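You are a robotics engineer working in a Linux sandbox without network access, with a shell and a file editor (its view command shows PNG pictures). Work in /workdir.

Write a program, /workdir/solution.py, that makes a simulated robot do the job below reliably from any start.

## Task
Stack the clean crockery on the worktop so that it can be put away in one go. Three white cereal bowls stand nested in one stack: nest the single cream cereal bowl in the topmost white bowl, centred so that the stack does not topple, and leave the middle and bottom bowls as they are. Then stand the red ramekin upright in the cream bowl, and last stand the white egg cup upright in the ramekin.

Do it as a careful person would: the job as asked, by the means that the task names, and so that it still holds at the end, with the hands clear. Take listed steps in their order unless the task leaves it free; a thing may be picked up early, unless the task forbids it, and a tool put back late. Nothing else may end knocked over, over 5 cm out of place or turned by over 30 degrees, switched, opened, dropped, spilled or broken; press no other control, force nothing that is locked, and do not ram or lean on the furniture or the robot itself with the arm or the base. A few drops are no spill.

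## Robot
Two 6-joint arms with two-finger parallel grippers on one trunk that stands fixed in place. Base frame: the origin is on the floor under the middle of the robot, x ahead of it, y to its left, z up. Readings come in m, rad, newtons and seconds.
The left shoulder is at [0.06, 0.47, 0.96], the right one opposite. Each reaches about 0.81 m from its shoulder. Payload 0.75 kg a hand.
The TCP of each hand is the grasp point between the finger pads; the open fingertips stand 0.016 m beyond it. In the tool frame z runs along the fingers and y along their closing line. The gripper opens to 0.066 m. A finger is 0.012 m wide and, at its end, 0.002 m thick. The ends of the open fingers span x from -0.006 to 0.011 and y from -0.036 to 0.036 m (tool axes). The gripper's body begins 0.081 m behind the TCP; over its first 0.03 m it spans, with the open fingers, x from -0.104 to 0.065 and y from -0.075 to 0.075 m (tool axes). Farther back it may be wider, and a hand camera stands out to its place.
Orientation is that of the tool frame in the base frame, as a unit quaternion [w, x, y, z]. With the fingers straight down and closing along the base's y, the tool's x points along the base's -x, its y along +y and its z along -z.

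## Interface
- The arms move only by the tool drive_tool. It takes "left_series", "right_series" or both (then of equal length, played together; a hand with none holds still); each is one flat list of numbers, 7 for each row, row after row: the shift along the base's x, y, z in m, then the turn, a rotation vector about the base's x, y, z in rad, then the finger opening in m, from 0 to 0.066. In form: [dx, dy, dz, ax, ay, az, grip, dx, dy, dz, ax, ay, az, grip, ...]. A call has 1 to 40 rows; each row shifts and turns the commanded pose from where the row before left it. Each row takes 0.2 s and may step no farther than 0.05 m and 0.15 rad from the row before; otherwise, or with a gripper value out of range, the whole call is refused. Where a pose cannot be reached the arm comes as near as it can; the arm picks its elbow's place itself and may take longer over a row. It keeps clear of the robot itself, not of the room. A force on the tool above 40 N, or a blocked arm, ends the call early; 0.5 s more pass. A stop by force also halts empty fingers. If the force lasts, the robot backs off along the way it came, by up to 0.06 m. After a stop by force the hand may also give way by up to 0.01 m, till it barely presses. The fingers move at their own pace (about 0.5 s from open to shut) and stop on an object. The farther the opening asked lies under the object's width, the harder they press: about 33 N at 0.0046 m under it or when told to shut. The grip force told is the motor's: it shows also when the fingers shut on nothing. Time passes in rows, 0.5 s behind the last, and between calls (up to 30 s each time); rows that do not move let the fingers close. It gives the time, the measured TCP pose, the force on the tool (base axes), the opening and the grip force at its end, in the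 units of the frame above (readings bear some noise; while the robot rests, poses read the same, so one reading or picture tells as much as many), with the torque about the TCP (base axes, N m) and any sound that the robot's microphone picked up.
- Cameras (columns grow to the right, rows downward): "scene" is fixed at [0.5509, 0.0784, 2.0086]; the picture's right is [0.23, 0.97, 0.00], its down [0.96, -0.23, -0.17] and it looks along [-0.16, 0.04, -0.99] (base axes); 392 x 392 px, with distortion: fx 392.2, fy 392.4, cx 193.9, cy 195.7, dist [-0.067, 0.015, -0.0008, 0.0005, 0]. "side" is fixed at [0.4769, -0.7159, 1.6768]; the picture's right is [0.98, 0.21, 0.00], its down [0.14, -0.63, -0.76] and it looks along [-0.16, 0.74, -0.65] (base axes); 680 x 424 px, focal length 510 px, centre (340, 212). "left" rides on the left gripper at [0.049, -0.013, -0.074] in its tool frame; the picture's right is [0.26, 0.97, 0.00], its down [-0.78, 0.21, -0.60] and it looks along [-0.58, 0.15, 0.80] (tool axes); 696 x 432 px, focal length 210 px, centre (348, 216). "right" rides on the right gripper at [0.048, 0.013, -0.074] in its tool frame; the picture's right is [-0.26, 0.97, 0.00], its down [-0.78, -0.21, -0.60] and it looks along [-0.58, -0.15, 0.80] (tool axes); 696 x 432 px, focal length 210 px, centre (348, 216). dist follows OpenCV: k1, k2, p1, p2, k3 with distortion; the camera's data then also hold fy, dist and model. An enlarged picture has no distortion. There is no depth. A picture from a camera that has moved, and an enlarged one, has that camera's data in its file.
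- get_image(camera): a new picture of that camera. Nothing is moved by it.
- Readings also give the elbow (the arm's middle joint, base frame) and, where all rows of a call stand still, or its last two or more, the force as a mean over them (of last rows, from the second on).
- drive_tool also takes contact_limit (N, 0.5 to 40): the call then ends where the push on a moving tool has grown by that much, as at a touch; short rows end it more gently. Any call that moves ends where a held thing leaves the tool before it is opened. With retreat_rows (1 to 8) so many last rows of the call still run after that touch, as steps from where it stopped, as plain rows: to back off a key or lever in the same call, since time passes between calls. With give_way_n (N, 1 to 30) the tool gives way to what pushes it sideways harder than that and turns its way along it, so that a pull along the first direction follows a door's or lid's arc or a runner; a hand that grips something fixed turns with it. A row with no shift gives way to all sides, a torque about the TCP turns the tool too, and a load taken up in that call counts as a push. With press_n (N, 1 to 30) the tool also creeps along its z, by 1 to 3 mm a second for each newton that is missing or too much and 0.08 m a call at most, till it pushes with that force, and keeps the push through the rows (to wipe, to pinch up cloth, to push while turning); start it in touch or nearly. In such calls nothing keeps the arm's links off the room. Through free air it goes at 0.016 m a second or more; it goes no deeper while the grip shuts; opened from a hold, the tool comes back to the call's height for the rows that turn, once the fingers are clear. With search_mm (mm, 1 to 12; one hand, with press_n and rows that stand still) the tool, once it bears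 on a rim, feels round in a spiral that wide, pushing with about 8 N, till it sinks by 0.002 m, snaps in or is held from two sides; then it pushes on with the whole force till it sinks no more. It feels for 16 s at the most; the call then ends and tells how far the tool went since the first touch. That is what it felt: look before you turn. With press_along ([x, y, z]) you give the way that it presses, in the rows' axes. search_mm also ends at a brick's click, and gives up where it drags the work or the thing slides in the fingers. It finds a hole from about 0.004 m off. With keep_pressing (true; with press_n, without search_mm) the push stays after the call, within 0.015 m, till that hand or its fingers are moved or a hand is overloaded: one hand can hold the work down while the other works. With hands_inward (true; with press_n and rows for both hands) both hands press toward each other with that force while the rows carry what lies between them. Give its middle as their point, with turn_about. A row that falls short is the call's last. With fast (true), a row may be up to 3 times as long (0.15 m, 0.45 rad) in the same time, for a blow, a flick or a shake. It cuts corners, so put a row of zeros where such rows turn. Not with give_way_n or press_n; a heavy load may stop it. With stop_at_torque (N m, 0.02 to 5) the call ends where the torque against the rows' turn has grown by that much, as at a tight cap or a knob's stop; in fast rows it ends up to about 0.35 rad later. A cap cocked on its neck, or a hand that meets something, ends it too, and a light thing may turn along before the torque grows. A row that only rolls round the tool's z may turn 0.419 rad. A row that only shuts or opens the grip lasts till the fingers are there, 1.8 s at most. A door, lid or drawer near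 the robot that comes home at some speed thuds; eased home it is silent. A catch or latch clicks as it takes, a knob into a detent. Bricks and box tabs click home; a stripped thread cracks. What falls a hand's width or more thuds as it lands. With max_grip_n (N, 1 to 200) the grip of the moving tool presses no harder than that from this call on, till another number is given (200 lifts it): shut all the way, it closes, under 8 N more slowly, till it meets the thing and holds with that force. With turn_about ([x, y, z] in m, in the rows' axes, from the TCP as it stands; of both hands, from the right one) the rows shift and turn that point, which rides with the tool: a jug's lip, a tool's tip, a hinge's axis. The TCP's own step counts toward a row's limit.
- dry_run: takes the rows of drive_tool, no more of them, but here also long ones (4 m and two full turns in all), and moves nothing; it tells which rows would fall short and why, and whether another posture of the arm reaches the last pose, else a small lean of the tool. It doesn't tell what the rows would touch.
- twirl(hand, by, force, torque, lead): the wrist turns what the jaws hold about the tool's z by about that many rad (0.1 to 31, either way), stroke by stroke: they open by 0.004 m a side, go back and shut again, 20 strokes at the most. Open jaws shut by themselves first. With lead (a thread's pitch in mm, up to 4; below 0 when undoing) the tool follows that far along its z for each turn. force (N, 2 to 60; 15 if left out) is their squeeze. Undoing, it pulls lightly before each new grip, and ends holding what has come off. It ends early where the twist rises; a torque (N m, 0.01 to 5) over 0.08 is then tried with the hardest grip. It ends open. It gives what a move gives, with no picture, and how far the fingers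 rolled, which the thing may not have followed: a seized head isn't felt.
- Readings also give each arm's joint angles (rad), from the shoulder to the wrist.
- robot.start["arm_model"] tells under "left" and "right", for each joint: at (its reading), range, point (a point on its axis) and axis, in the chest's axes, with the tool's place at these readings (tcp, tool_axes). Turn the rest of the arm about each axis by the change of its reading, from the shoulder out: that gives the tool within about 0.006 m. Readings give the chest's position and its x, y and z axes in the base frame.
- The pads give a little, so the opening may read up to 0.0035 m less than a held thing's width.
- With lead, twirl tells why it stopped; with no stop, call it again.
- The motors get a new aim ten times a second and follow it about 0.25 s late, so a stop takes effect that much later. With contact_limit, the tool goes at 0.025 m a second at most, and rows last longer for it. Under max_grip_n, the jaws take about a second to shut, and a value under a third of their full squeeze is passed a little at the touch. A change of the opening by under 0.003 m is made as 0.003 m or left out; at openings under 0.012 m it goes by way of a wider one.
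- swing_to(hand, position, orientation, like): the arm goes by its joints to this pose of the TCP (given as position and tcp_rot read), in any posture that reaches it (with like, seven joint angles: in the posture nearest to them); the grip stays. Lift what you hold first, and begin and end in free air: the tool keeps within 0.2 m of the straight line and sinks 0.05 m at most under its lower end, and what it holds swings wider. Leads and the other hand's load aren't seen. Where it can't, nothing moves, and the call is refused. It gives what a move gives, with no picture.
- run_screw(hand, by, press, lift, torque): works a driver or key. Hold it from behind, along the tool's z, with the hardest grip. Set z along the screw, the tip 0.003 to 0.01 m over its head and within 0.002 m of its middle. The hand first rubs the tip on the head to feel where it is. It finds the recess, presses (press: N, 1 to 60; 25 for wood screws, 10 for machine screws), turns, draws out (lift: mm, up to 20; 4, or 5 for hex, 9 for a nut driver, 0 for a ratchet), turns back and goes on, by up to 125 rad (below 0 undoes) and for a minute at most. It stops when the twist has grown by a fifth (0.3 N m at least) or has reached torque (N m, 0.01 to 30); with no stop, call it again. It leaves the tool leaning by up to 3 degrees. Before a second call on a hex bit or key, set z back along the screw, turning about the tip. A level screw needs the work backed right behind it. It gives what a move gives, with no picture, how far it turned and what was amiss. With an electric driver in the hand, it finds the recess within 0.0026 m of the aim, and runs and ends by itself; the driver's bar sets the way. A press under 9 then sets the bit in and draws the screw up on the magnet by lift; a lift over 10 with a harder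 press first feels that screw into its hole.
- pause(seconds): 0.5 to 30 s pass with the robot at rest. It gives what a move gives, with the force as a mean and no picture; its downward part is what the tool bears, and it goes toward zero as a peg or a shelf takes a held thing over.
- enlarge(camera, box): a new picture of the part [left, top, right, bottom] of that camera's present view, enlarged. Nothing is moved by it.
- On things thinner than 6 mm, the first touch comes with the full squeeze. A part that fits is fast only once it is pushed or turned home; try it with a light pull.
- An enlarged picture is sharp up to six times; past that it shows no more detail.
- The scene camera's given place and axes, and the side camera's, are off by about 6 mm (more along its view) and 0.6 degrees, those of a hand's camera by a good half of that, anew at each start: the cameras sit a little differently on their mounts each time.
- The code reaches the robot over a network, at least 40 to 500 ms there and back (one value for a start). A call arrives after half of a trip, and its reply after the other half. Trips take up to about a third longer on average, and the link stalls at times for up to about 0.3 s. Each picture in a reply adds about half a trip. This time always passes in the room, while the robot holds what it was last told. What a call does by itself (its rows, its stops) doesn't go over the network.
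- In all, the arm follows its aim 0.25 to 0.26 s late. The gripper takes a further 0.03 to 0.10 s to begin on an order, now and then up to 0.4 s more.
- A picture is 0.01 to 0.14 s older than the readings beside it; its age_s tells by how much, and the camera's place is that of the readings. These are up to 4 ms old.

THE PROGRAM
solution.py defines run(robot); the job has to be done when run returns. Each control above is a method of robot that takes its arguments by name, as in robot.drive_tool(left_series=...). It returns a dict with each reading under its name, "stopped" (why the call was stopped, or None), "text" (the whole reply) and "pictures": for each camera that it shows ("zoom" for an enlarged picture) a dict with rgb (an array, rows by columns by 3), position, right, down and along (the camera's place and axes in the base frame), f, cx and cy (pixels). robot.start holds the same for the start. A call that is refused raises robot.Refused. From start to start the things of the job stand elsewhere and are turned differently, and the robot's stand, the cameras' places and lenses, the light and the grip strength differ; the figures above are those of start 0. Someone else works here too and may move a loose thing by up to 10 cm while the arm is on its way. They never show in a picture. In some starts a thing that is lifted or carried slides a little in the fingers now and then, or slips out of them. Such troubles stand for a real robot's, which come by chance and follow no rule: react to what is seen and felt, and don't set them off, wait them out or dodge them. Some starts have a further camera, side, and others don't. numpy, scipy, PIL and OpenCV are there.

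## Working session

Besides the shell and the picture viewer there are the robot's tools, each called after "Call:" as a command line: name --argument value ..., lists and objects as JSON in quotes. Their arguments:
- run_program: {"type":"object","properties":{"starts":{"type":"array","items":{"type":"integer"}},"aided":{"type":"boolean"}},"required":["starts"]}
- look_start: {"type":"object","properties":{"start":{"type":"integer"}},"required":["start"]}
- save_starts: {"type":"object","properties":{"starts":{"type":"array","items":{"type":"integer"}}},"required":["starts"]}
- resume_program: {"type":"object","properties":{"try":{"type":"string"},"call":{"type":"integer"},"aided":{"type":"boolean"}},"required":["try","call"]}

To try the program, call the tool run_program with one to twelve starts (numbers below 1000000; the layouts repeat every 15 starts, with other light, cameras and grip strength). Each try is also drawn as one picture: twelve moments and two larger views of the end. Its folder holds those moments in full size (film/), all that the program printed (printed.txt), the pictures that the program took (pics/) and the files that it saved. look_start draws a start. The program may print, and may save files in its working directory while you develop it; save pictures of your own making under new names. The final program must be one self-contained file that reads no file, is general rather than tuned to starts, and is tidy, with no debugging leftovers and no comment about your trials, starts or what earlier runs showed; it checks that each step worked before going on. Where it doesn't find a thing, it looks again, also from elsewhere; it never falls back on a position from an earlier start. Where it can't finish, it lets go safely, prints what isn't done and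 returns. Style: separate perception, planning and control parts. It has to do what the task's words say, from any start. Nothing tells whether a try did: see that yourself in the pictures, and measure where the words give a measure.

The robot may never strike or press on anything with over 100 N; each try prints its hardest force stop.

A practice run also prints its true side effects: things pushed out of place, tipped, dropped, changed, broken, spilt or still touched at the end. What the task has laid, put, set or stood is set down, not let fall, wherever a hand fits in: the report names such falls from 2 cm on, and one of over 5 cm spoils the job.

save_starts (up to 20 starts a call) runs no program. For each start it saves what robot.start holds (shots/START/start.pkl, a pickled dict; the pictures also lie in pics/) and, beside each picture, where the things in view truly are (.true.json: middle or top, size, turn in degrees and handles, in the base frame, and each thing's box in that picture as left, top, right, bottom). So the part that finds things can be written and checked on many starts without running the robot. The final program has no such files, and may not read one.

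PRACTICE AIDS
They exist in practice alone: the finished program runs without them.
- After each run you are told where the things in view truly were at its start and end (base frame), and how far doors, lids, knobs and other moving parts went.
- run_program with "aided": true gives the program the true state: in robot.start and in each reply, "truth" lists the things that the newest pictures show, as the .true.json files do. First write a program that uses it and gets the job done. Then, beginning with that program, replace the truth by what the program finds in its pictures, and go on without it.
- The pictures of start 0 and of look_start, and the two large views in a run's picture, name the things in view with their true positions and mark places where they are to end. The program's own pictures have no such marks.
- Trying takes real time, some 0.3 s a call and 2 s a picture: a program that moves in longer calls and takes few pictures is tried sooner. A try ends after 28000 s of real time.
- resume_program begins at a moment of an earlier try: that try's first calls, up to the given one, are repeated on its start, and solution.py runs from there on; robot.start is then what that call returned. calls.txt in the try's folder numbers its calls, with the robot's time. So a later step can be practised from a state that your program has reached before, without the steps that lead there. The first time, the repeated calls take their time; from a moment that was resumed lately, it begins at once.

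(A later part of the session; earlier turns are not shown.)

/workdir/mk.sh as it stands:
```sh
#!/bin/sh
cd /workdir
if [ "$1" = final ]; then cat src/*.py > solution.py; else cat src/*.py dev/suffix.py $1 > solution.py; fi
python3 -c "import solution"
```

```bash
cd /workdir && cat src/e_plan.py; cat dev/suffix.py dev/hook1.py
```

```text
# ---------------------------------------------------------------- planning

NEAR, HOVER = 0.04, 0.085
YAWS = spins(2, np.radians(np.arange(0, 360, 10)))
LIFTS = np.array([0.0, 0.004, 0.008])
RELAY_COST = 1.5
SKIP = 0.08
CLEAR_SIGHT = 0.2
FLATTEST = np.radians(58)
SLANTS = np.radians([0, 20, -20, 40, -40])


@dataclass(frozen=True)
class Grasp:
    """The tool's pose in a thing's frame, and the way by which the fingers come and go."""
    tool: Pose
    way: np.ndarray
    opening: float
    release: float
    droop: np.ndarray
    cost: float

    def turned(self, R):
        return replace(self, tool=Pose(np.zeros(3), R) @ self.tool, way=R @ self.way, droop=R @ self.droop)

    def at(self, thing, distance=0.0):
        """The tool's pose on a thing, drawn back by a distance: first along the way, then upward."""
        along = min(distance, NEAR)
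        return (thing @ self.tool.shifted(along * self.way)).shifted((distance - along) * UP)

    def loaded(self, tool):
        """A pose of the tool in the thing's frame, as it will be once the thing hangs in the fingers."""
        return nudged(tool, np.r_[0, 0, 0, -self.droop], tool.outward(FINGER_TIP))


def tool_at(tip, closing, pointing):
    R = np.column_stack([np.cross(closing, pointing), closing, pointing])
    return Pose(tip - R @ FINGER_TIP, R)


def rim_grasps(shape, depths, droop):
    """Pinches of the wall, with the fingers skewed along it by various angles. depths gives a cost for each depth: deep ones hold best."""
    top = np.argmax(shape.line[:, 1])

    def mid_wall(height):
        faces = (shape.line[:top], shape.line[:top:-1])
        return np.array([np.mean([np.interp(height, f[:, 1], f[:, 0]) for f in faces]), 0, height])

    along = np.array([0.0, 1.0, 0.0])
    for depth, sign, skew in itertools.product(depths, (1, -1), np.radians(np.arange(-50, 51, 10))):
        tip = mid_wall(shape.height - depth)
        way = unit(mid_wall(shape.height - 0.004) - tip)
        tool = tool_at(tip + 0.3 * depth * np.tan(skew) * along, sign * np.cross(along, way),
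                       np.sin(skew) * along - np.cos(skew) * way)
        cost = 3 * skew ** 2 + depths[depth]
        yield Grasp(tool, way, 0.034, 0.014, -droop * along, cost)
        yield Grasp(tool, way, 0.018, 0.014, -droop * along, cost + 2)


def cup_grasps(shape, depth):
    """Grasps across the cup, with the fingers leaning by various angles. The flattest are for a cup that lies."""
    for lean in np.radians(np.arange(-90, 91, 5)):
        pointing = np.array([np.sin(lean), 0, -np.cos(lean)])
        tip = np.array([0.006 * np.sin(lean), 0, shape.height - depth * max(0.4 + 0.6 * np.cos(lean), 0.74)])
        way = UP if abs(lean) < FLATTEST else -pointing
        yield Grasp(tool_at(tip, np.array([0.0, 1.0, 0.0]), pointing), way, OPEN, 0.064, np.zeros(3), 1.2 * lean ** 2)


def wheel_grasps(shape, depth):
    """Grasps of a thing that lies on its side, between its foot and its rim."""
    for closing in (UP, -UP):
        pointing = np.array([-1.0, 0.0, 0.0])
        tool = tool_at(np.array([shape.radius - depth, 0, shape.height / 2]), closing, pointing)
        yield Grasp(tool, -pointing, OPEN, 0.064, np.zeros(3), 1.0)


GRASPS = {
    BOWL: [*rim_grasps(SHAPES[BOWL], {0.021: 0.0, 0.018: 0.8, 0.015: 4.0}, np.radians(4.5))],
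    RAMEKIN: [*rim_grasps(SHAPES[RAMEKIN], {0.026: 0.0, 0.022: 0.7, 0.018: 1.8, 0.015: 4.0}, np.radians(-2)),
              *wheel_grasps(SHAPES[RAMEKIN], 0.026)],
    EGG_CUP: [*cup_grasps(SHAPES[EGG_CUP], 0.022)],
}


def grip_depth(name, tool):
    """How far below a thing's rim the fingertips are, for a pose of the tool in its frame."""
    return SHAPES[name].height - tool.outward(FINGER_TIP)[2]


def clearance(points, things):
    """Distance of each point from the worktop and the things."""
    room = points[..., 2] - WORKTOP
    for name, pose in things.items():
        room = np.minimum(room, SHAPES[name].distance(pose.inward(points)))
    return room


def crowding(room, least, ample):
    """0 with ample room, rising to 4 with the least that will do, infinite below that."""
    share = np.min((room - least) / (ample - least), axis=-1)
    return np.where(share >= 0, 4 * np.maximum(1 - share, 0) ** 2, np.inf)


@functools.cache
def sight_costs(arm, name):
    """For each grasp, how poorly the hand's camera sees the held thing, and the pile under it."""
    shape, view, under = SHAPES[name], arm.field_of_view, ORDER[:ORDER.index(name)][::-1][:2]
    depths = 0.05 + np.cumsum([SEAT_HEIGHT[n] for n in under])
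    poses = {name: Pose(np.zeros(3)), **{n: Pose(-depth * UP) for n, depth in zip(under, depths)}}
    costs = []
    for grasp in GRASPS[name]:
        camera = grasp.loaded(grasp.tool) @ arm.mount
        edges = np.concatenate([poses[n].outward(outline_of(n, camera, poses, 0.008).points) for n in under])
        rim, pile = (view.shows(view.pixels(camera.inward(points))) for points in (circle(shape.radius, shape.height, 72), edges))
        steepness = np.arcsin(unit(camera.p - shape.height * UP)[2]) / np.radians(35)
        flat, partial, hidden = np.maximum(1 - np.array([steepness, rim.mean() / 0.5, pile.sum() / 28]), 0)
        costs.append((1350 * shape.radius ** 2 * (flat ** 2 + 1.5 * partial), 12 * hidden ** 2))
    return np.array(costs)


def round_about(thing, tool):
    """Positions and orientations of the tool at each yaw about a thing's axis."""
    return thing.outward(YAWS @ tool.p), thing.R @ YAWS @ tool.R


def reach_costs(arm, p, R, lifts):
    """The strain of tool poses and of these lifts from them, with the lean that each needs against the lean allowed."""
    flatness = np.arccos(np.clip(-R[:, 2, 2], -1, 1)) / FLATTEST
    cost = np.where(flatness < 1, 4 * flatness ** 10, np.inf)
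    p, R = arm.as_read_many(p, R)
    for weight, lift, allowed in [(1.0, 0.0, 0.025)] + [(0.3, *entry) for entry in lifts]:
        lean = arm.kinematics.lean_needed(p + lift, R)
        excess = np.linalg.norm(lean, axis=1) / allowed
        cost += weight * arm.kinematics.strain(p + lift, turn(lean) @ R) + np.where(excess < 2.5, excess ** 2, np.inf)
    return cost


def roll_at(arm, p, R):
    return arm.kinematics.angles(p, R)[..., 5]


def pick_costs(arm, name, grasp, things):
    """The cost of taking a thing by a grasp at each yaw. What lies behind the things is not known to be clear."""
    thing, others = things[name], {n: pose for n, pose in things.items() if n != name}
    p, R = round_about(thing, grasp.tool)
    back = NEAR * (YAWS @ grasp.way) @ thing.R.T
    cost = reach_costs(arm, p, R, [(back, 0.1), (back + (HOVER - NEAR) * UP, 0.4)])
    cost += 0.05 * np.abs(roll_at(arm, p, R) - roll_at(arm, arm.read.p, arm.read.R))
    able = np.isfinite(cost)
    if able.any():
        skin = hand_skin(grasp.opening)[::2]
        points = p[able, None] + skin @ np.swapaxes(R[able], 1, 2)
        behind = np.maximum(thing.p[0] + SHAPES[name].radius + 0.03 - points[..., 0], points[..., 2] - WORKTOP - 0.1)
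        room = np.minimum(clearance(points, others), np.maximum(behind, 0.012))
        rear = np.minimum(FINGER_TIP[2] - skin[:, 2], 0.1)
        cost[able] += crowding(room, 0.002 + 0.08 * rear, 0.015 + 0.2 * rear)
    return cost


def place_costs(arm, tool, release, seat, others):
    """The cost of letting a thing go over a seat at each lift and yaw, with the tool at that pose in the thing's frame."""
    p, R = round_about(seat, tool)
    cost = np.add.outer(350 * LIFTS, reach_costs(arm, p, R, [(NEAR * UP, 0.15), (HOVER * UP, 0.3)]))
    able = np.isfinite(cost[0])
    if able.any():
        skin = hand_skin(release)
        rear = FINGER_TIP[2] - skin[:, 2]
        points = p[able, None] + skin @ np.swapaxes(R[able], 1, 2) + LIFTS[:, None, None, None] * UP
        cost[:, able] += crowding(clearance(points, others), 0.04 * rear, 0.005 + 0.1 * rear)
    return cost


@dataclass(frozen=True)
class Plan:
    cost: float
    arm: object = None
    grasp: Grasp = None
    seat: Pose = None


def on_worktop(seat):
    return seat.p[2] < WORKTOP + 0.06


def plan_transfer(arms, name, things, seat):
    """The cheapest arm and grasp to take a thing from where it is and set it on a seat."""
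    others = {n: pose for n, pose in things.items() if n != name}
    weights = [0.5, 0.0] if on_worktop(seat) else [1.0, 1.0]
    options = [(grasp.cost + sight @ weights, arm, grasp) for arm in arms for grasp, sight in zip(GRASPS[name], sight_costs(arm, name))]
    best = Plan(np.inf)
    for cost, arm, grasp in sorted(options, key=lambda option: option[0]):
        if cost >= best.cost:
            break
        picking = pick_costs(arm, name, grasp, things)
        if cost + picking.min() >= best.cost:
            continue
        placing = place_costs(arm, grasp.loaded(grasp.tool), grasp.release, seat, others).min(0)
        first, last = (roll_at(arm, *round_about(pose, grasp.tool)) for pose in (things[name], seat))
        total = cost + picking + np.min(placing + 0.1 * np.abs(first[:, None] - last), axis=1)
        if total.min() < best.cost:
            best = Plan(total.min(), arm, grasp.turned(YAWS[np.argmin(total)]), seat)
    return best


def plan_step(arms, name, things, seat, spots):
    """The transfer of a thing to its seat, or first to a spot on the worktop from which that is much easier."""
    best = plan_transfer(arms, name, things, seat)
    least = best.cost - RELAY_COST
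    for spot in spots if least > 2 else []:
        onward = plan_transfer(arms, name, {**things, name: spot}, seat)
        first = plan_transfer(arms, name, things, spot) if onward.cost < least else Plan(np.inf)
        if first.cost + onward.cost < least:
            best, least = first, first.cost + onward.cost
    return best


def plan_righting(arms, name, things, spots):
    """The transfer that stands a toppled thing up on the worktop, or first lays it down facing a better way."""
    laid = [stance.shifted(spot.p * [1, 1, 0]) for spot in spots[:2] for stance in lying_stances(name, LYING, 45)]
    plans = [plan_step(arms, name, things, spot, laid) for spot in spots[:3]]
    return min(plans, key=lambda plan: plan.cost, default=Plan(np.inf))


def plan_placing(arm, seats, others):
    """The pose in which a held thing is best let go: over one of the seats, and as low as the fingers fit."""
    tool, best, least = arm.grip.inverse(), None, np.inf
    for seat in seats:
        costs = (place_costs(arm, tool, arm.grasp.release, seat, others) + 5 * np.linalg.norm(seat.p - arm.pose.p)
                 + 0.5 * np.abs(roll_at(arm, *round_about(seat, tool)) - roll_at(arm, arm.read.p, arm.read.R)))
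        if costs.min() < least:
            lift, yaw = np.unravel_index(np.argmin(costs), costs.shape)
            best, least = Pose(seat.p + LIFTS[lift] * UP, seat.R @ YAWS[yaw]), costs.min()
    return best


def plan_rise(arm, place, others, area):
    """The pose to which a held thing is carried low before it is raised to its place. If it slipped there, it would stay
    on the worktop, though one that is held by its rim swings and skips toward that side."""
    name, tool, start = arm.held, arm.grip.inverse(), (arm.pose @ arm.grip).p
    skips = SKIP * (YAWS @ tool.outward(FINGER_TIP))[:, :2] / SHAPES[name].radius
    rolls = [roll_at(arm, pose.p, pose.R) for pose in (arm.pose, place @ tool)]
    low, high = area[:, 0] + [0.07, 0.04], area[:, 1]
    best, least = Pose(start), np.inf
    for x, y in sorted(itertools.product(np.arange(-6, 7) * 0.03, repeat=2), key=np.linalg.norm):
        spot = Pose(np.array([start[0] + x, start[1] + y, WORKTOP + NEAR]))
        room = room_between(name, np.linspace(start, spot.p, 8), others)
        if room.min() < min(0.025, room[0] - 0.002) or spot.p[0] > max(start[0], high[0] - SHAPES[name].radius):
            continue
        falls = spot.p[:2] + np.multiply.outer([0, 1], skips)
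        costs = (60 * np.linalg.norm(falls - np.clip(falls, low, high), axis=-1).max(0)
                 + 4 * (np.hypot(x, y) + np.linalg.norm(place.p - spot.p))
                 + 0.3 * np.abs(np.subtract.outer(rolls, roll_at(arm, *round_about(spot, tool)))).T @ [1.0, 1.5])
        if costs.min() < least:
            costs += place_costs(arm, tool, arm.gap, spot, others)[0]
        if costs.min() < least:
            best, least = Pose(spot.p, YAWS[np.argmin(costs)]), costs.min()
    return best if least < np.inf else None


def plan_look(arms, point, distance, slants):
    """An arm and a pose in which its camera sees a point from that far, clear of the fingers, at one of those slants."""
    options = []
    for arm, slant in itertools.product(arms, slants):
        sight = arm.mount.p + distance * spins(1, -CLEAR_SIGHT) @ UP
        R = spins(1, np.pi + CLEAR_SIGHT + slant)
        p, R = round_about(Pose(point), Pose(-R @ sight, R))
        costs = reach_costs(arm, p, R, []) + abs(slant) + 0.5 * np.abs(roll_at(arm, p, R))
        options.append((costs.min(), arm, Pose(p[np.argmin(costs)], R[np.argmin(costs)])))
    cost, arm, pose = min(options, key=lambda option: option[0])
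    return (arm, pose) if cost < np.inf else None


def straight_path(start, goal):
    return [start.towards(goal, share) for share in np.linspace(0, 1, 5)]


def plan_route(arm, goal, skin, things, level):
    """A way of the tool to a goal (as the arm reads it) on which these points of the tool's frame stay clear.
    It crosses at the level or above; without a level it stays as low as it can. The wrist turns evenly on it."""
    start, kinematics = arm.read, arm.kinematics
    first, last = kinematics.angles_at(start), kinematics.angles_at(goal)
    top = max(start.p[2], goal.p[2], level or 0)
    courses = [[(0.0, height), (1.0, height)] for height in top + np.array([0, 0.025, 0.05, 0.09, 0.14])]
    if level is None:
        courses = [[]] + [[(share if goal.p[2] > start.p[2] else 1 - share, top)] for share in (0.8, 0.6, 0.4, 0.2)] + courses
    best, least = None, np.inf
    for course in courses:
        corners, path = [(0.0, start.p[2])] + course + [(1.0, goal.p[2])], [start]
        for a, b in zip(corners, corners[1:]):
            for share, height in np.linspace(a, b, 2 + int(30 * (b[0] - a[0]) + 100 * abs(b[1] - a[1])))[1:]:
                place = np.r_[(start.p + share * (goal.p - start.p))[:2], height]
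                path.append(kinematics.within_reach(Pose(place, kinematics.pose(first + share * (last - first)).R)))
        room = clearance(np.array([arm.as_true(pose).outward(skin) for pose in path]), things).min(1)
        gone = np.r_[0, np.cumsum([np.linalg.norm(b.p - a.p) for a, b in zip(path, path[1:])])]
        need = np.minimum(0.035, np.minimum(room[0] + 0.2 * gone, room[-1] + 0.2 * (gone[-1] - gone)))
        lack = np.max(need - room)
        if lack < least - 0.002:
            best, least = path, lack
        if lack < 0.006:
            break
    return best


def paced(path, step, swing):
    """The poses of a path row by row, easing in and out, with at most that step (m) and swing (rad) a row."""
    spans = [max(np.linalg.norm(b.p - a.p) / step, np.linalg.norm(turn_vector(b.R @ a.R.T)) / swing, 1e-6)
             for a, b in zip(path, path[1:])]
    gone = np.r_[0, np.cumsum(spans)]
    count = int(np.ceil(gone[-1])) + (2 if gone[-1] > 1.5 else 0)
    speeds = np.minimum(np.minimum(np.arange(1, count + 1), np.arange(count, 0, -1)), 2.5)
    while gone[-1] * speeds.max() / speeds.sum() > 1.05:
        speeds = np.insert(speeds, len(speeds) // 2, 2.5)
    places = np.interp(np.cumsum(speeds) / speeds.sum() * gone[-1], gone, np.arange(len(path)))
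    index = np.minimum(places.astype(int), len(path) - 2)
    return [path[0]] + [path[i].towards(path[i + 1], place - i) for i, place in zip(index, places)]




# ======== development logging
import pickle as _pickle, time as _time, traceback as _tb
np.set_printoptions(precision=1, suppress=True, linewidth=220)
_D = dict(n=0, ims=[], truth=[], t=0.0, fits=[], log=[], cases=[], moves=[])
def _log(*a): _D['log'].append(' '.join(str(x) for x in a))
class _Rec:
    def __init__(s, robot): s.r = robot; s.log = [('start', {}, dict(robot.start))]; s.start = robot.start; s.Refused = robot.Refused
    def __getattr__(s, n):
        def f(**k):
            r = getattr(s.r, n)(**k); q = dict(r)
            if q.get('pictures'):
                q['pictures'] = {c: {**p, 'rgb': cv2.imencode('.png', np.asarray(p['rgb']))[1]} for c, p in q['pictures'].items()}
                _D['truth'] = r.get('truth', []); _D['n'] += 1
            _D['t'] = r.get('time', _D['t']); _D['call'] = len(s.log)
            s.log.append((n, k, q))
            if n == 'drive_tool':
                h = 'left' if 'left_series' in k else 'right'; rows = np.reshape(k[h + '_series'], (-1, 7))
                _log(f"   #{len(s.log)-1} t{_D['t']:.0f} {h[0]} rows {len(rows)} d", rows[:, :3].sum(0) * 1e3, np.degrees(rows[:, 3:6].sum(0)), 'g%.0f' % (rows[-1, 6] * 1e3), '->', np.array(r[h + '_position']) * 1e3,
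                     'gap %.1f f %.0f' % (r[h + '_finger_gap'] * 1e3, r[h + '_finger_force']), 'F', np.round(r[h + '_ft_force']), r['stopped'] or '', [x + ':' + str(r[x]) for x in r if 'reach' in x or 'sound' in x or 'heard' in x] or '')
            return r
        return f
def _truth(name):
    for t in _D['truth']:
        if 'foot_top_z' in t and t['name'] == {BOWL: 'cereal bowl'}.get(name, name): return t
def _tr(name):
    t = _truth(name)
    return '' if not t else f"TRUE {np.array(t['centre'])*1e3} tilt {t['tilt']}"
def _draw(F, fit, names, text):
    v = np.clip(F.view.rgb[:, :, ::-1], 0, 255).astype(np.uint8).copy()
    cs, _ = cv2.findContours(F.view.hidden, cv2.RETR_LIST, cv2.CHAIN_APPROX_NONE); cv2.drawContours(v, cs, -1, (255, 128, 0), 1)
    for n in names:
        o = F.outline(fit.poses, n, 6.0); u = F.view.pixels(F.in_camera(fit.poses, n).outward(o.points)); k = F.view.shows(u)
        for p, kk in zip(u[k], o.kinds[k]): cv2.circle(v, tuple((p * 16).astype(int)), 16, [(0, 255, 0), (255, 255, 0), (255, 0, 255)][kk], -1, cv2.LINE_AA, 4)
    cv2.putText(v, text, (5, 425), 0, 0.6, (0, 255, 255), 2)
    return v
def _patch(cls, name):
    def deco(f):
        old = getattr(cls, name)
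        setattr(cls, name, lambda *a, **k: f(old, *a, **k))
    return deco
@_patch(Fitter, 'judge')
def _(old, s, poses, names):
    fit = old(s, poses, names); _D['fits'].append((s, fit, list(names))); return fit
def _save(tag, names):
    c = [x for x in _D['fits'] if list(x[2]) == list(names)]
    if c:
        b = max(c, key=lambda x: x[1].quality)
        s = ' '.join(f'{n[:5]} {b[1].support[n]:.2f}/{b[1].seen[n]:.0f}' for n in b[2])
        cv2.imwrite(f"f{_D['n']:03d}_{tag}.jpg", _draw(*b, f"{_D['n']} {tag} {s}"), [1, 88])
        return s + f" fits {len(_D['fits'])}"
def _case(kind, s, arm, a):
    st = {k: ((v.p, v.R) if isinstance(v, Pose) else v) for k, v in vars(arm).items() if k in ('side', 'read', 'gap', 'mount', 'offset', 'twist', 'checked_at', 'held', 'grip', 'way_out')}
    _D['cases'].append((kind, _D['n'], _D['call'], st, {n: (p.p, p.R) for n, p in s.things.items()}, list(s.pile), [list(x) if isinstance(x, list) else x for x in a]))
@_patch(Arm, 'follow')
def _(old, s, path, pace):
    K = s.kinematics; a = K.angles_at(path[0]); b = K.angles_at(path[-1]); s0 = s.last_sense
    old(s, path, pace)
    _D['moves'].append((s.side, s.held, a, b, K.angles_at(s.read), s0, s.last_sense, K.angles_at(s.command), path[-1].p - path[0].p, s.read.p - path[-1].p))
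    _D['log'][-1] = _D['log'][-1].split(' d ')[0] + f" want {(path[-1].p - path[0].p) * 1e3} miss {(s.read.p - path[-1].p) * 1e3} " + _D['log'][-1].split('->')[1]
@_patch(World, 'locate')
def _(old, s, arm, view, names, span):
    _case('locate', s, arm, (names, span))
    _D['fits'] = []; was = arm.offset; ok = old(s, arm, view, names, span)
    _log(f"P{_D['n']} locate", ok, _save('loc', names), 'offset', arm.offset * 1e3, 'change', (arm.offset - was) * 1e3, 'twist', np.degrees(turn_vector(arm.twist)), '' if ok else _tr(names[-1]))
    return ok
@_patch(World, 'measure')
def _(old, s, arm, view, name, span):
    _case('measure', s, arm, (name, span))
    _D['fits'] = []; ok = old(s, arm, view, name, span); p = s.things[name]
    _log(f"P{_D['n']} measure", ok, _save('meas', [name]), 'centre', p.outward(SHAPES[name].height / 2 * UP) * 1e3, 'tilt %.1f' % np.degrees(p.tilt), f"off seat {(p.p - s.seat().p) * 1e3}", _tr(name))
    return ok
@_patch(World, 'measure_grip')
def _(old, s, arm, view, play):
    _case('grip', s, arm, (play,))
    _D['fits'] = []; name = arm.held; was = arm.grip; ok = old(s, arm, view, play); p = s.things[name]
    c = change_between(arm.grip, was, was.inward(FINGER_TIP)); x = f"slid {c[:3] * 1e3} {np.degrees(c[3:])} depth {(SHAPES[name].height - arm.grip.inward(FINGER_TIP)[2]) * 1e3:.1f}"
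    if np.linalg.norm(c[:3]) > 0.004 or np.linalg.norm(c[3:]) > 0.1: _print(f"t{_D['t']:.0f} {x}")
    _log(f"P{_D['n']} grip", ok, _save('meas', [name]), 'centre', p.outward(SHAPES[name].height / 2 * UP) * 1e3, 'tilt %.1f' % np.degrees(p.tilt), x, _tr(name))
    return ok
@_patch(World, 'survey')
def _(old, s, view, names, close=False):
    _D['cases'].append(('survey', _D['n'], _D['call'], (view.pose.p, view.pose.R, view.hidden.copy()), {n: (p.p, p.R) for n, p in s.things.items()}, list(s.pile), [list(names), close]))
    r = old(s, view, names, close)
    _log(f"P{_D['n']} survey missing", r, {n[:5]: (s.things[n].outward(SHAPES[n].height / 2 * UP) * 1e3).round()[:2].tolist() + [round(np.degrees(s.things[n].tilt))] for n in names if n not in r}, [_tr(n) for n in names if n != STACK])

    return r
@_patch(World, 'track_pile')
def _(old, s, view):
    was = s.things[STACK].p; old(s, view)
    if np.any(was != s.things[STACK].p): print('pile moved', (s.things[STACK].p - was) * 1e3)
@_patch(Job, 'pick')
def _(old, s, plan, name, *a, **k):
    g = plan.grasp
    print(f"t{_D['t']:.0f} PICK {name} {plan.arm.side} cost {plan.cost:.1f} depth {(SHAPES[name].height - g.tool.outward(FINGER_TIP)[2]) * 1e3:.0f} skew {np.degrees(np.arcsin(-g.tool.R[:, 0] @ g.way)):.0f}" + (' RELAY' if on_worktop(plan.seat) else ''))
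    return old(s, plan, name, *a, **k)
_run, _print = run, print
def print(*a):
    _print(*[str(x)[:100] if isinstance(x, Exception) else x for x in a]); _log('>>', *a)
def run(robot):
    rec = _Rec(robot); t0 = _time.process_time()
    try:
        _run(rec)
    except Exception:
        print(_tb.format_exc())
    print(f"end t{_D['t']:.0f} calls {len(rec.log)} pictures {_D['n']} cpu {_time.process_time() - t0:.0f}")
    _pickle.dump((_D['cases'], _D['moves']), open('cases.pkl', 'wb')); _pickle.dump(rec.log, open('log.pkl', 'wb')); open('dev.txt', 'w').write('\n'.join(_D['log']) + '\n')

def _topple(job, name):
    w = job.world; job.clear_hands(); job.take_stock(name); arm = job.arms[1]
    plan = plan_transfer([arm], name, w.things, w.things[name]); job.pick(job.approach(plan, name), name)
    spot = max(w.spots, key=lambda s: room_between(name, s.p, w.others(name)) - 1.0 * np.linalg.norm(s.p[:2] - [0.47, -0.3]))
    best = None
    for st in lying_stances(name, LYING, 15):
        st = Pose(st.p, st.R).shifted(spot.p * [1, 1, 0]); R = turn_onto(st.axis, unit(st.axis + 0.45 * UP)) @ st.R
        st = Pose(st.p + 0.002 * UP, R); c = place_costs(arm, arm.grip.inverse(), 0.06 if name == EGG_CUP else 0.03, st, w.others(name))[0]
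        c = c + 0.3 * np.abs(roll_at(arm, *round_about(st, arm.grip.inverse())) - roll_at(arm, arm.read.p, arm.read.R))
        if best is None or c.min() < best[0]: best = (c.min(), Pose(st.p, st.R @ YAWS[np.argmin(c)]))
    print('topple', name, '%.1f' % best[0])
    arm.travel(best[1].shifted(0.03 * UP) @ arm.grip.inverse(), w.things)
    arm.move(best[1] @ arm.grip.inverse(), arm.SLOW, 0.003)
    arm.set_fingers(0.066 if name == EGG_CUP else 0.03); arm.let_go(); arm.move(arm.pose.shifted(0.05 * UP), arm.CAREFUL, 0.01)
_TOPPLE = [EGG_CUP]; _OFF = {}
@_patch(Job, 'advance')
def _(old, s):
    while _TOPPLE:
        _topple(s, _TOPPLE[0]); _TOPPLE.pop(0)
    return old(s)
@_patch(Job, 'set_on_pile')
def _(old, s, arm):
    off = _OFF.pop(arm.held, None)
    if off is None: return old(s, arm)
    w = s.world; w.seat = lambda: World.seat(w).shifted(np.array([0, off, 0.6 * off]))
    try: old(s, arm)
    finally: del w.seat
```

```bash
cd /workdir && cat src/c_vision.py; ls runs
```

```text
# ---------------------------------------------------------------- perception: fitting outlines

LIGHT_ON_DARK, RED, ANY_CONTRAST, FAINT = range(4)


class View:
    """A picture and its camera. The camera's frame has x right, y down and z along the view."""

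    def __init__(self, picture):
        self.rgb = np.asarray(picture["rgb"], np.float32)
        self.smooth = cv2.GaussianBlur(self.rgb, (0, 0), 0.8)
        axes = np.column_stack([picture[k] for k in ("right", "down", "along")])
        self.pose = Pose(np.array(picture["position"], float), Rotation.from_matrix(axes).as_matrix())
        self.f = np.array([picture["f"], picture.get("fy", picture["f"])], float)
        self.centre = np.array([picture["cx"], picture["cy"]], float) - 0.5
        self.dist = np.array(picture.get("dist", np.zeros(5)), float)
        self.size = np.array(self.rgb.shape[1::-1])
        self.hidden = np.zeros(self.rgb.shape[:2], np.uint8)
        self.blurs = {}

    def blurred(self, blur):
        """The blurred picture, and its falls to the right and downward."""
        if blur not in self.blurs:
            image = cv2.GaussianBlur(self.rgb, (0, 0), blur)
            self.blurs[blur] = image, [cv2.Sobel(image, cv2.CV_32F, *order, scale=-blur / 8) for order in ((1, 0), (0, 1))]
        return self.blurs[blur]

    def pixels(self, points):
        """Where points of the camera's frame show."""
        xy = points[..., :2] / np.maximum(points[..., 2:], 0.004)
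        if self.dist.any():
            k1, k2, p1, p2, k3 = self.dist[:5]
            x, y = np.clip(xy[..., 0], -1.2, 1.2), np.clip(xy[..., 1], -1.2, 1.2)
            r2 = x * x + y * y
            gain = 1 + r2 * (k1 + r2 * (k2 + r2 * k3))
            xy = np.stack([x * gain + 2 * p1 * x * y + p2 * (r2 + 2 * x * x),
                           y * gain + 2 * p2 * x * y + p1 * (r2 + 2 * y * y)], -1)
        return xy * self.f + self.centre

    def project(self, points):
        return self.pixels(self.pose.inward(points))

    def shows(self, pixels):
        inside = np.all((pixels > 2) & (pixels < self.size - 3), axis=-1)
        at = np.clip(pixels + 0.5, 0, self.size - 1).astype(int)
        return inside & (self.hidden[at[..., 1], at[..., 0]] == 0)

    def sample(self, pixels, image=None):
        grid = pixels.reshape(len(pixels), -1, 2).astype(np.float32)
        image = self.smooth if image is None else image
        values = cv2.remap(image, grid, None, cv2.INTER_LINEAR, borderMode=cv2.BORDER_REPLICATE)
        return values.reshape(pixels.shape[:-1] + (-1,))

    def hide_fingers(self, mount, gap):
        for piece in (FINGER_BLADE, FINGER_ROOT, FINGER_BASE):
            for points in on_fingers(piece, gap):
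                outline = np.clip(self.pixels(mount.inward(points)), -5000, 5000).astype(np.int32)
                cv2.fillConvexPoly(self.hidden, cv2.convexHull(outline), 1)
        self.hidden = cv2.dilate(self.hidden, np.ones((7, 7), np.uint8))


@dataclass
class Outline:
    """The visible edges of a thing, in its own frame."""
    points: np.ndarray
    normals: np.ndarray
    kinds: np.ndarray

    def where(self, keep):
        return Outline(self.points[keep], self.normals[keep], self.kinds[keep])


def outline_of(name, camera, poses, spacing):
    """The edges that a camera sees of one thing among others, each with the contrast to be expected."""
    shape, pose = SHAPES[name], poses[name]
    eye = pose.inward(camera.p)
    points, normals = shape.contour(eye, spacing)
    seam = np.zeros(len(points), bool)
    if shape.red_to is not None:
        outer = (np.sum(points[:, :2] * normals[:, :2], axis=1) > 0) & (points[:, 2] < shape.height - 0.0003)
        ring = circle(*shape.red_to, int(2 * np.pi * shape.red_to[0] / spacing))
        inward = unit(np.cross(np.cross(UP, ring), eye - ring)) * -np.sign(eye[2] - shape.height)
        points, normals = np.r_[points[outer], ring], np.r_[normals[outer], inward]
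        seam = np.arange(len(points)) >= outer.sum()
    world = pose.outward(points)
    steps = np.arange(0.002, 0.17, 0.002)[:, None]
    sight = unit(camera.p - world)[:, None]
    clear = np.ones(len(points), bool)
    backed = np.zeros(len(points), bool)
    for other, other_pose in poses.items():
        depth = SHAPES[other].distance(other_pose.inward(world[:, None] + sight * np.r_[steps, -steps]))
        clear &= depth[:, :len(steps)].min(1, initial=1) > -0.0002
        if other == name or shape.red_to is None:
            backed |= depth[:, len(steps):].min(1, initial=1) < -0.0004
    kinds = np.where(backed & ~seam, ANY_CONTRAST, LIGHT_ON_DARK if shape.red_to is None else RED)
    return Outline(points, normals, kinds).where(clear)


def image_edges(view, points, normals):
    """Pixels and unit normals in the picture of edge points given in the camera's frame."""
    pixels = view.pixels(points)
    tangents = unit(np.cross(normals, points))
    along = unit(view.pixels(points + 1e-4 * tangents) - pixels)
    across = np.c_[along[:, 1], -along[:, 0]]
    outward = view.pixels(points + 1e-4 * normals) - pixels
    return pixels, across * np.sign(np.sum(across * outward, axis=1))[:, None]


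def edge_strength(falls, levels, kinds):
    """How much of an edge (0 to 1) a fall of colour per pixel is, for the kind of edge expected."""
    kinds = kinds.reshape((-1,) + (1,) * (falls.ndim - 2))
    either = np.abs(falls.mean(-1)) + np.abs(falls[..., 0] - falls[..., 2]) / 3
    fall = np.select([kinds == LIGHT_ON_DARK, kinds == RED, kinds == ANY_CONTRAST],
                     [falls[..., 0], 1.5 * (falls[..., 0] - falls[..., 1]), 2 * either], 4 * either)
    return np.maximum(fall, 0) / (np.maximum(fall, 0) + 3 + 0.06 * levels)


def find_edges(view, pixels, across, kinds, reach):
    """For each point, the offset along its normal to the likeliest edge, and that edge's strength."""
    step = 0.5
    offsets = np.arange(-reach - 2 * step, reach + 2.5 * step, step)
    lines = pixels[:, None] + offsets[:, None] * across[:, None]
    aside = across[:, None, ::-1] * [1.2, -1.2]
    colours = (view.sample(lines) + view.sample(lines + aside) + view.sample(lines - aside)) / 3
    falls = (colours[:, :-2] - colours[:, 2:]) / (2 * step)
    offsets = offsets[1:-1]
    strength = edge_strength(falls, colours.mean((1, 2))[:, None], kinds) * view.shows(lines[:, 1:-1])
    before, middle, after = strength[:, :-2], strength[:, 1:-1], strength[:, 2:]
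    peaks = middle * ((middle >= before) & (middle > after))
    best = np.argmax(peaks ** 2 * np.exp(-0.5 * (offsets[1:-1] / reach) ** 2), axis=1)
    rows = np.arange(len(best))
    a, b, c = before[rows, best], middle[rows, best], after[rows, best]
    fine = np.clip(0.5 * (a - c) / np.minimum(a - 2 * b + c, -1e-6), -0.5, 0.5)
    return offsets[best + 1] + step * fine, peaks[rows, best]


def shift_scores(view, points, normals, kinds, shifts, blur):
    """How well an outline (camera's frame) meets the picture's edges after each of many shifts."""
    image, slopes = view.blurred(blur)
    across = image_edges(view, points, normals)[1]
    scores = []
    for batch in np.array_split(shifts, 1 + len(shifts) // 2000):
        pixels = view.pixels(points[:, None] + batch)
        falls = sum(view.sample(pixels, slope) * across[:, k, None, None] for k, slope in enumerate(slopes))
        strength = edge_strength(falls, view.sample(pixels, image).mean(-1), kinds)
        scores.append(np.where(view.shows(pixels), strength, 0.2).mean(0))
    return np.concatenate(scores)


def distinct_best(scores, places, apart, count):
    """Indices of the best few scores whose places lie so far apart."""
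    scores, chosen = scores.copy(), []
    while len(chosen) < count and scores.max(initial=-np.inf) > -np.inf:
        chosen.append(np.argmax(scores))
        scores[np.linalg.norm(places - places[chosen[-1]], axis=1) < apart] = -np.inf
    return chosen


def best_shifts(view, points, normals, kinds, shifts, blur, count, costs=0.0):
    scores = shift_scores(view, points, normals, kinds, shifts, blur) - costs
    return shifts[distinct_best(scores, view.pixels(points.mean(0) + shifts), 3 * blur, count)]


def nudged(pose, change, pivot):
    """The pose after a shift and a turn (six numbers) about a point."""
    rotation = turn(change[3:])
    return Pose(pivot + change[:3] + rotation @ (pose.p - pivot), rotation @ pose.R)


def change_between(pose, start, lever):
    """The shift and turn about a point of the body (lever, in its frame) that lead from start to pose."""
    return np.r_[pose.outward(lever) - start.outward(lever), turn_vector(pose.R @ start.R.T)]


def doubt(shift, tilt, height=None):
    """Standard deviations of a pose: in m sideways and in height, and in degrees."""
    return np.array([shift, shift, shift if height is None else height] + [np.radians(tilt)] * 3)


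CAMERA = "camera"


@dataclass
class Fit:
    """Poses of the camera and the things, and for each thing how well the picture bears it out."""
    poses: dict
    support: dict = field(default_factory=dict)
    seen: dict = field(default_factory=dict)

    @property
    def quality(self):
        """The share of all the edges in sight that the picture bears out. A few edges alone count for little."""
        return sum(self.support[name] * seen for name, seen in self.seen.items()) / (sum(self.seen.values()) + 8)


class Fitter:
    """Adjusts the poses of a camera and of things till the things' outlines lie on a picture's edges.

    beliefs holds the expected pose of the camera and of each thing, doubts their standard deviations:
    along and about the axes of a pivot, which lies level on a thing's top unless given. A held thing moves with the camera.
    Edges nearer than CLOSE_UP are allowed more pixels of error."""
    EDGE_NOISE = 2.0
    CLOSE_UP = 0.09

    def __init__(self, view, beliefs, doubts, pivots, held=None):
        self.view, self.beliefs, self.held = view, beliefs, held
        self.pivots = {name: pivots.get(name) or Pose(pose.outward(SHAPES[name].height * UP)) for name, pose in beliefs.items()}
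        self.levers = {name: beliefs[name].inward(pivot.p) for name, pivot in self.pivots.items()}
        axes = {name: np.kron(np.eye(2), self.pivots[name].R) for name in doubts}
        self.stiffness = {name: axes[name] / doubts[name] ** 2 @ axes[name].T for name in doubts}

    def in_camera(self, poses, name):
        camera = self.beliefs[CAMERA] if name == self.held else poses[CAMERA]
        return camera.inverse() @ poses[name]

    def outline(self, poses, name, pitch=4.0):
        local = {n: self.in_camera(poses, n) for n in poses if n != CAMERA}
        distance = np.linalg.norm(local[name].outward(SHAPES[name].height * UP))
        outline = outline_of(name, Pose(np.zeros(3)), local, max(pitch * distance / self.view.f[0], 0.0015))
        return outline.where(local[name].outward(outline.points)[:, 2] > 0.015)

    def measure(self, poses, name, outline, reach):
        local = self.in_camera(poses, name)
        points = local.outward(outline.points)
        pixels, across = image_edges(self.view, points, outline.normals @ local.R.T)
        keep = self.view.shows(pixels)
        if keep.sum() < 8:
            return None
        pixels, across = pixels[keep], across[keep]
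        scale = np.maximum(self.CLOSE_UP / np.linalg.norm(points[keep], axis=1, keepdims=True), 1)
        offsets, strength = find_edges(self.view, pixels, across * scale, outline.kinds[keep], reach)
        return outline.where(keep), pixels + offsets[:, None] * across * scale, across / scale, offsets, strength

    def refine(self, poses, names, reaches):
        poses = dict(poses)
        blocks = [CAMERA] + list(names)
        stiffness = block_diag(*(self.stiffness[b] for b in blocks))
        for reach in reaches:
            found = {name: self.measure(poses, name, self.outline(poses, name), reach) for name in names}
            for _ in range(3):
                drift = np.concatenate([change_between(poses[b], self.beliefs[b], self.levers[b]) for b in blocks])
                matrix, pull = stiffness.copy(), -stiffness @ drift
                for name, edges in found.items():
                    if edges is not None:
                        slopes, errors, weights = self.linearise(poses, name, edges, blocks, reach)
                        matrix += (slopes.T * weights) @ slopes
                        pull += (slopes.T * weights) @ errors
                for block, change in zip(blocks, np.linalg.solve(matrix, pull).reshape(-1, 6)):
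                    poses[block] = nudged(poses[block], change, poses[block].outward(self.levers[block]))
        return poses

    def linearise(self, poses, name, edges, blocks, reach):
        outline, targets, across, _, strength = edges
        camera = self.beliefs[CAMERA] if name == self.held else poses[CAMERA]
        world = poses[name].outward(outline.points)
        pixels = self.view.pixels(camera.inward(world))
        errors = np.sum((targets - pixels) * across, axis=1)
        slope = np.column_stack([np.sum((self.view.pixels(camera.inward(world + step)) - pixels) * across, axis=1)
                                 for step in 1e-5 * np.eye(3)]) / 1e-5
        slopes = np.zeros((len(world), len(blocks), 6))
        for block, sign in ((name, 1), (CAMERA, 0 if name == self.held else -1)):
            arm = world - poses[block].outward(self.levers[block])
            slopes[:, blocks.index(block)] = sign * np.c_[slope, np.cross(arm, slope)]
        trust = np.clip(strength / 0.6, 0, 1) ** 2 * np.where(outline.kinds == ANY_CONTRAST, 0.25, 1.0)
        weights = trust / (1 + (errors / (0.25 * reach)) ** 2) ** 2 / self.EDGE_NOISE ** 2
        return slopes.reshape(len(world), -1), errors, weights

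    def judge(self, poses, names):
        fit = Fit(poses)
        for name in names:
            edges = self.measure(poses, name, self.outline(poses, name), 3.0)
            fit.support[name], fit.seen[name] = 0.0, 0.0
            if edges is not None:
                outline, _, _, offsets, strength = edges
                weights = np.where(outline.kinds == ANY_CONTRAST, 0.25, 1.0)
                good = np.clip((strength - 0.15) / 0.25, 0, 1) * np.clip(2.2 - np.abs(offsets), 0, 1)
                fit.support[name], fit.seen[name] = float(good @ weights / weights.sum()), float(weights.sum())
        return fit

    def fit(self, poses, names, reaches):
        return self.judge(self.refine(poses, names, reaches), names)

    def scores(self, poses, name, shifts):
        """A rough match of a thing's outline after each of many shifts (base axes)."""
        outline, local = self.outline(poses, name, pitch=6.0), self.in_camera(poses, name)
        points, normals = local.outward(outline.points), outline.normals @ local.R.T
        pixels = self.view.pixels(points)
        near = np.linalg.norm(np.clip(pixels, 0, self.view.size) - pixels, axis=1) < 40
        if near.sum() < 8:
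            return np.zeros(len(shifts))
        return shift_scores(self.view, points[near], normals[near], outline.kinds[near], shifts @ self.beliefs[CAMERA].R, 2.5)

    def best_of(self, starts, name):
        best = Fit(self.beliefs)
        for poses in starts:
            if best.quality < 0.8:
                best = max(best, self.fit(poses, [name], (9, 6, 4, 3)), key=lambda fit: fit.quality)
        return best

    def search(self, name, moving, span):
        """Finds a thing that may lie up to span (m) from where it is expected, by moving it or the camera."""
        ray = self.pivots[name].p - self.beliefs[CAMERA].p
        step = 3 * max(np.linalg.norm(ray), 0.08) / self.view.f[0]
        side = np.arange(-int(span / step), int(span / step) + 1) * step
        grid = np.stack(np.meshgrid(side, side, np.linspace(-1, 1, 7) * min(0.6 * span, 0.02)), -1).reshape(-1, 3)
        grid = grid[np.linalg.norm(grid, axis=1) <= span]
        shifts = grid @ turn_onto(UP, unit(ray)).T
        scores = self.scores(self.beliefs, name, shifts) - 0.05 * np.sum(shifts ** 2, axis=1) / span ** 2
        return self.best_of([{**self.beliefs, moving: self.beliefs[moving].shifted(shifts[k] * (-1 if moving == CAMERA else 1))}
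                             for k in distinct_best(scores, grid[:, :2], 2.3 * step, 3)], name)

    def search_grip(self):
        """Finds the held thing after it has slid along its pivot's z, drooped about its x or swung about its y."""
        name, pivot = self.held, self.pivots[self.held]
        slides = np.arange(-0.021, 0.0211, 0.0012)
        turns = np.radians(list(itertools.product(range(-12, 13, 4), range(-40, 41, 5), [0])))
        turned = [nudged(self.beliefs[name], np.r_[0, 0, 0, pivot.R @ vector], pivot.p) for vector in turns]
        scores = np.concatenate([self.scores({**self.beliefs, name: pose}, name, np.outer(slides, pivot.axis)) for pose in turned])
        starts = [pose.shifted(slide * pivot.axis) for pose in turned for slide in slides]
        places = np.array([[*vector[:2] * 0.04, slide] for vector in turns for slide in slides])
        scores -= 0.02 * np.sum((places / [0.008, 0.02, 0.015]) ** 2, axis=1)
        likely = [starts[k] for k in distinct_best(scores, places, 0.005, 4)] + [self.beliefs[name]]
        return max((self.fit({**self.beliefs, name: pose}, [name], (8, 6, 4, 3)) for pose in likely), key=lambda fit: fit.quality)


def finger_outline(mount, gap, nearest):
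    """Points along the fingers' edges from the tips back to tool z = nearest, with normals, in the tool's frame."""
    points, tangents = [], []
    for edge in FINGER_EDGES:
        for corners in on_fingers(edge, gap):
            for a, b in zip(corners[:-1], corners[1:]):
                count = max(1, int(np.linalg.norm(b - a) / 0.0015))
                points.append(a + (np.arange(count)[:, None] + 0.5) / count * (b - a))
                tangents.append(np.tile(unit(b - a), (count, 1)))
    points, tangents = np.concatenate(points), np.concatenate(tangents)
    keep = points[:, 2] > nearest
    return points[keep], unit(np.cross(tangents, points - mount.p))[keep]


def refine_mount(shots, nominal, mount, reaches):
    """Adjusts a hand camera's pose on its tool till the fingers' edges match. Returns it with the share that do."""
    stiffness = 1 / doubt(0.005, 0.4) ** 2
    for reach in reaches:
        matrix = np.diag(stiffness)
        pull = -stiffness * change_between(mount, nominal, np.zeros(3))
        matches = []
        for view, gap in shots:
            points, normals = finger_outline(mount, gap, -0.06)
            pixels, across = image_edges(view, mount.inward(points), normals @ mount.R)
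            offsets, strength = find_edges(view, pixels, across, np.full(len(points), FAINT), reach)
            slopes = np.column_stack([
                np.sum((view.pixels(nudged(mount, step, mount.p).inward(points)) - pixels) * across, axis=1)
                for step in 1e-5 * np.eye(6)]) / 1e-5
            scale = 0.08 / np.linalg.norm(points - mount.p, axis=1)
            weights = (strength / (1 + (offsets / scale / (0.4 * reach)) ** 2) / scale / 1.5) ** 2
            matrix += (slopes.T * weights) @ slopes
            pull += (slopes.T * weights) @ offsets
            matches.append((np.clip(strength / 0.5, 0, 1) * np.clip(2 - np.abs(offsets) / scale, 0, 1))[view.shows(pixels)])
        mount = nudged(mount, np.linalg.solve(matrix, pull), mount.p)
    return mount, float(np.concatenate(matches).mean())


def calibrate_mount(shots, nominal):
    """Where a hand's camera truly sits, from pictures of its empty fingers, given as (view, gap).
    The tips give the line of sight; the near parts of the fingers give the distance along it."""
    view, gap = shots[-1]

    def candidates(mount, nearest, shifts, count, costs=0.0):
        points, normals = finger_outline(mount, gap, nearest)
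        found = best_shifts(view, mount.inward(points), normals @ mount.R, np.full(len(points), FAINT), shifts, 1.7, count, costs)
        return [mount.shifted(-mount.R @ shift) for shift in found]

    side, depth = np.arange(-0.012, 0.0121, 0.001), np.arange(-0.016, 0.0161, 0.002)
    box = np.stack(np.meshgrid(side, side, depth), -1).reshape(-1, 3)
    fits = []
    for rough in candidates(nominal, -0.02, box, 4, 0.02 * np.sum((box / [0.008, 0.008, 0.012]) ** 2, axis=1)):
        rough = refine_mount(shots, nominal, rough, (9, 7, 5, 4))[0]
        line = np.arange(-0.008, 0.008, 0.0003)[:, None] * unit(rough.inward(0.016 * UP))
        fits += [refine_mount(shots, nominal, mount, (7, 6, 5, 4, 3, 3)) for mount in candidates(rough, -0.06, line, 1)]
    return max(fits, key=lambda fit: fit[1])


002_start0
003_start5
005_start4
006_start0
006_start1
006_start2
006_start5
006_start6
006_start8
007_start0
007_start1
007_start11
007_start13
007_start3
007_start7
008_start17
008_start19
008_start20
008_start21
008_start23
008_start24
008_start25
008_start27
008_start29
008_start30
008_start31
008_start34
009_start20
009_start26
009_start28
009_start29
009_start6
009_start9
010_start10
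010_start12
010_start4
011_start10
011_start12
011_start4
012_start10
012_start12
012_start4
```

```bash
cd /workdir && ./mk.sh
```

```text
(no output)
```

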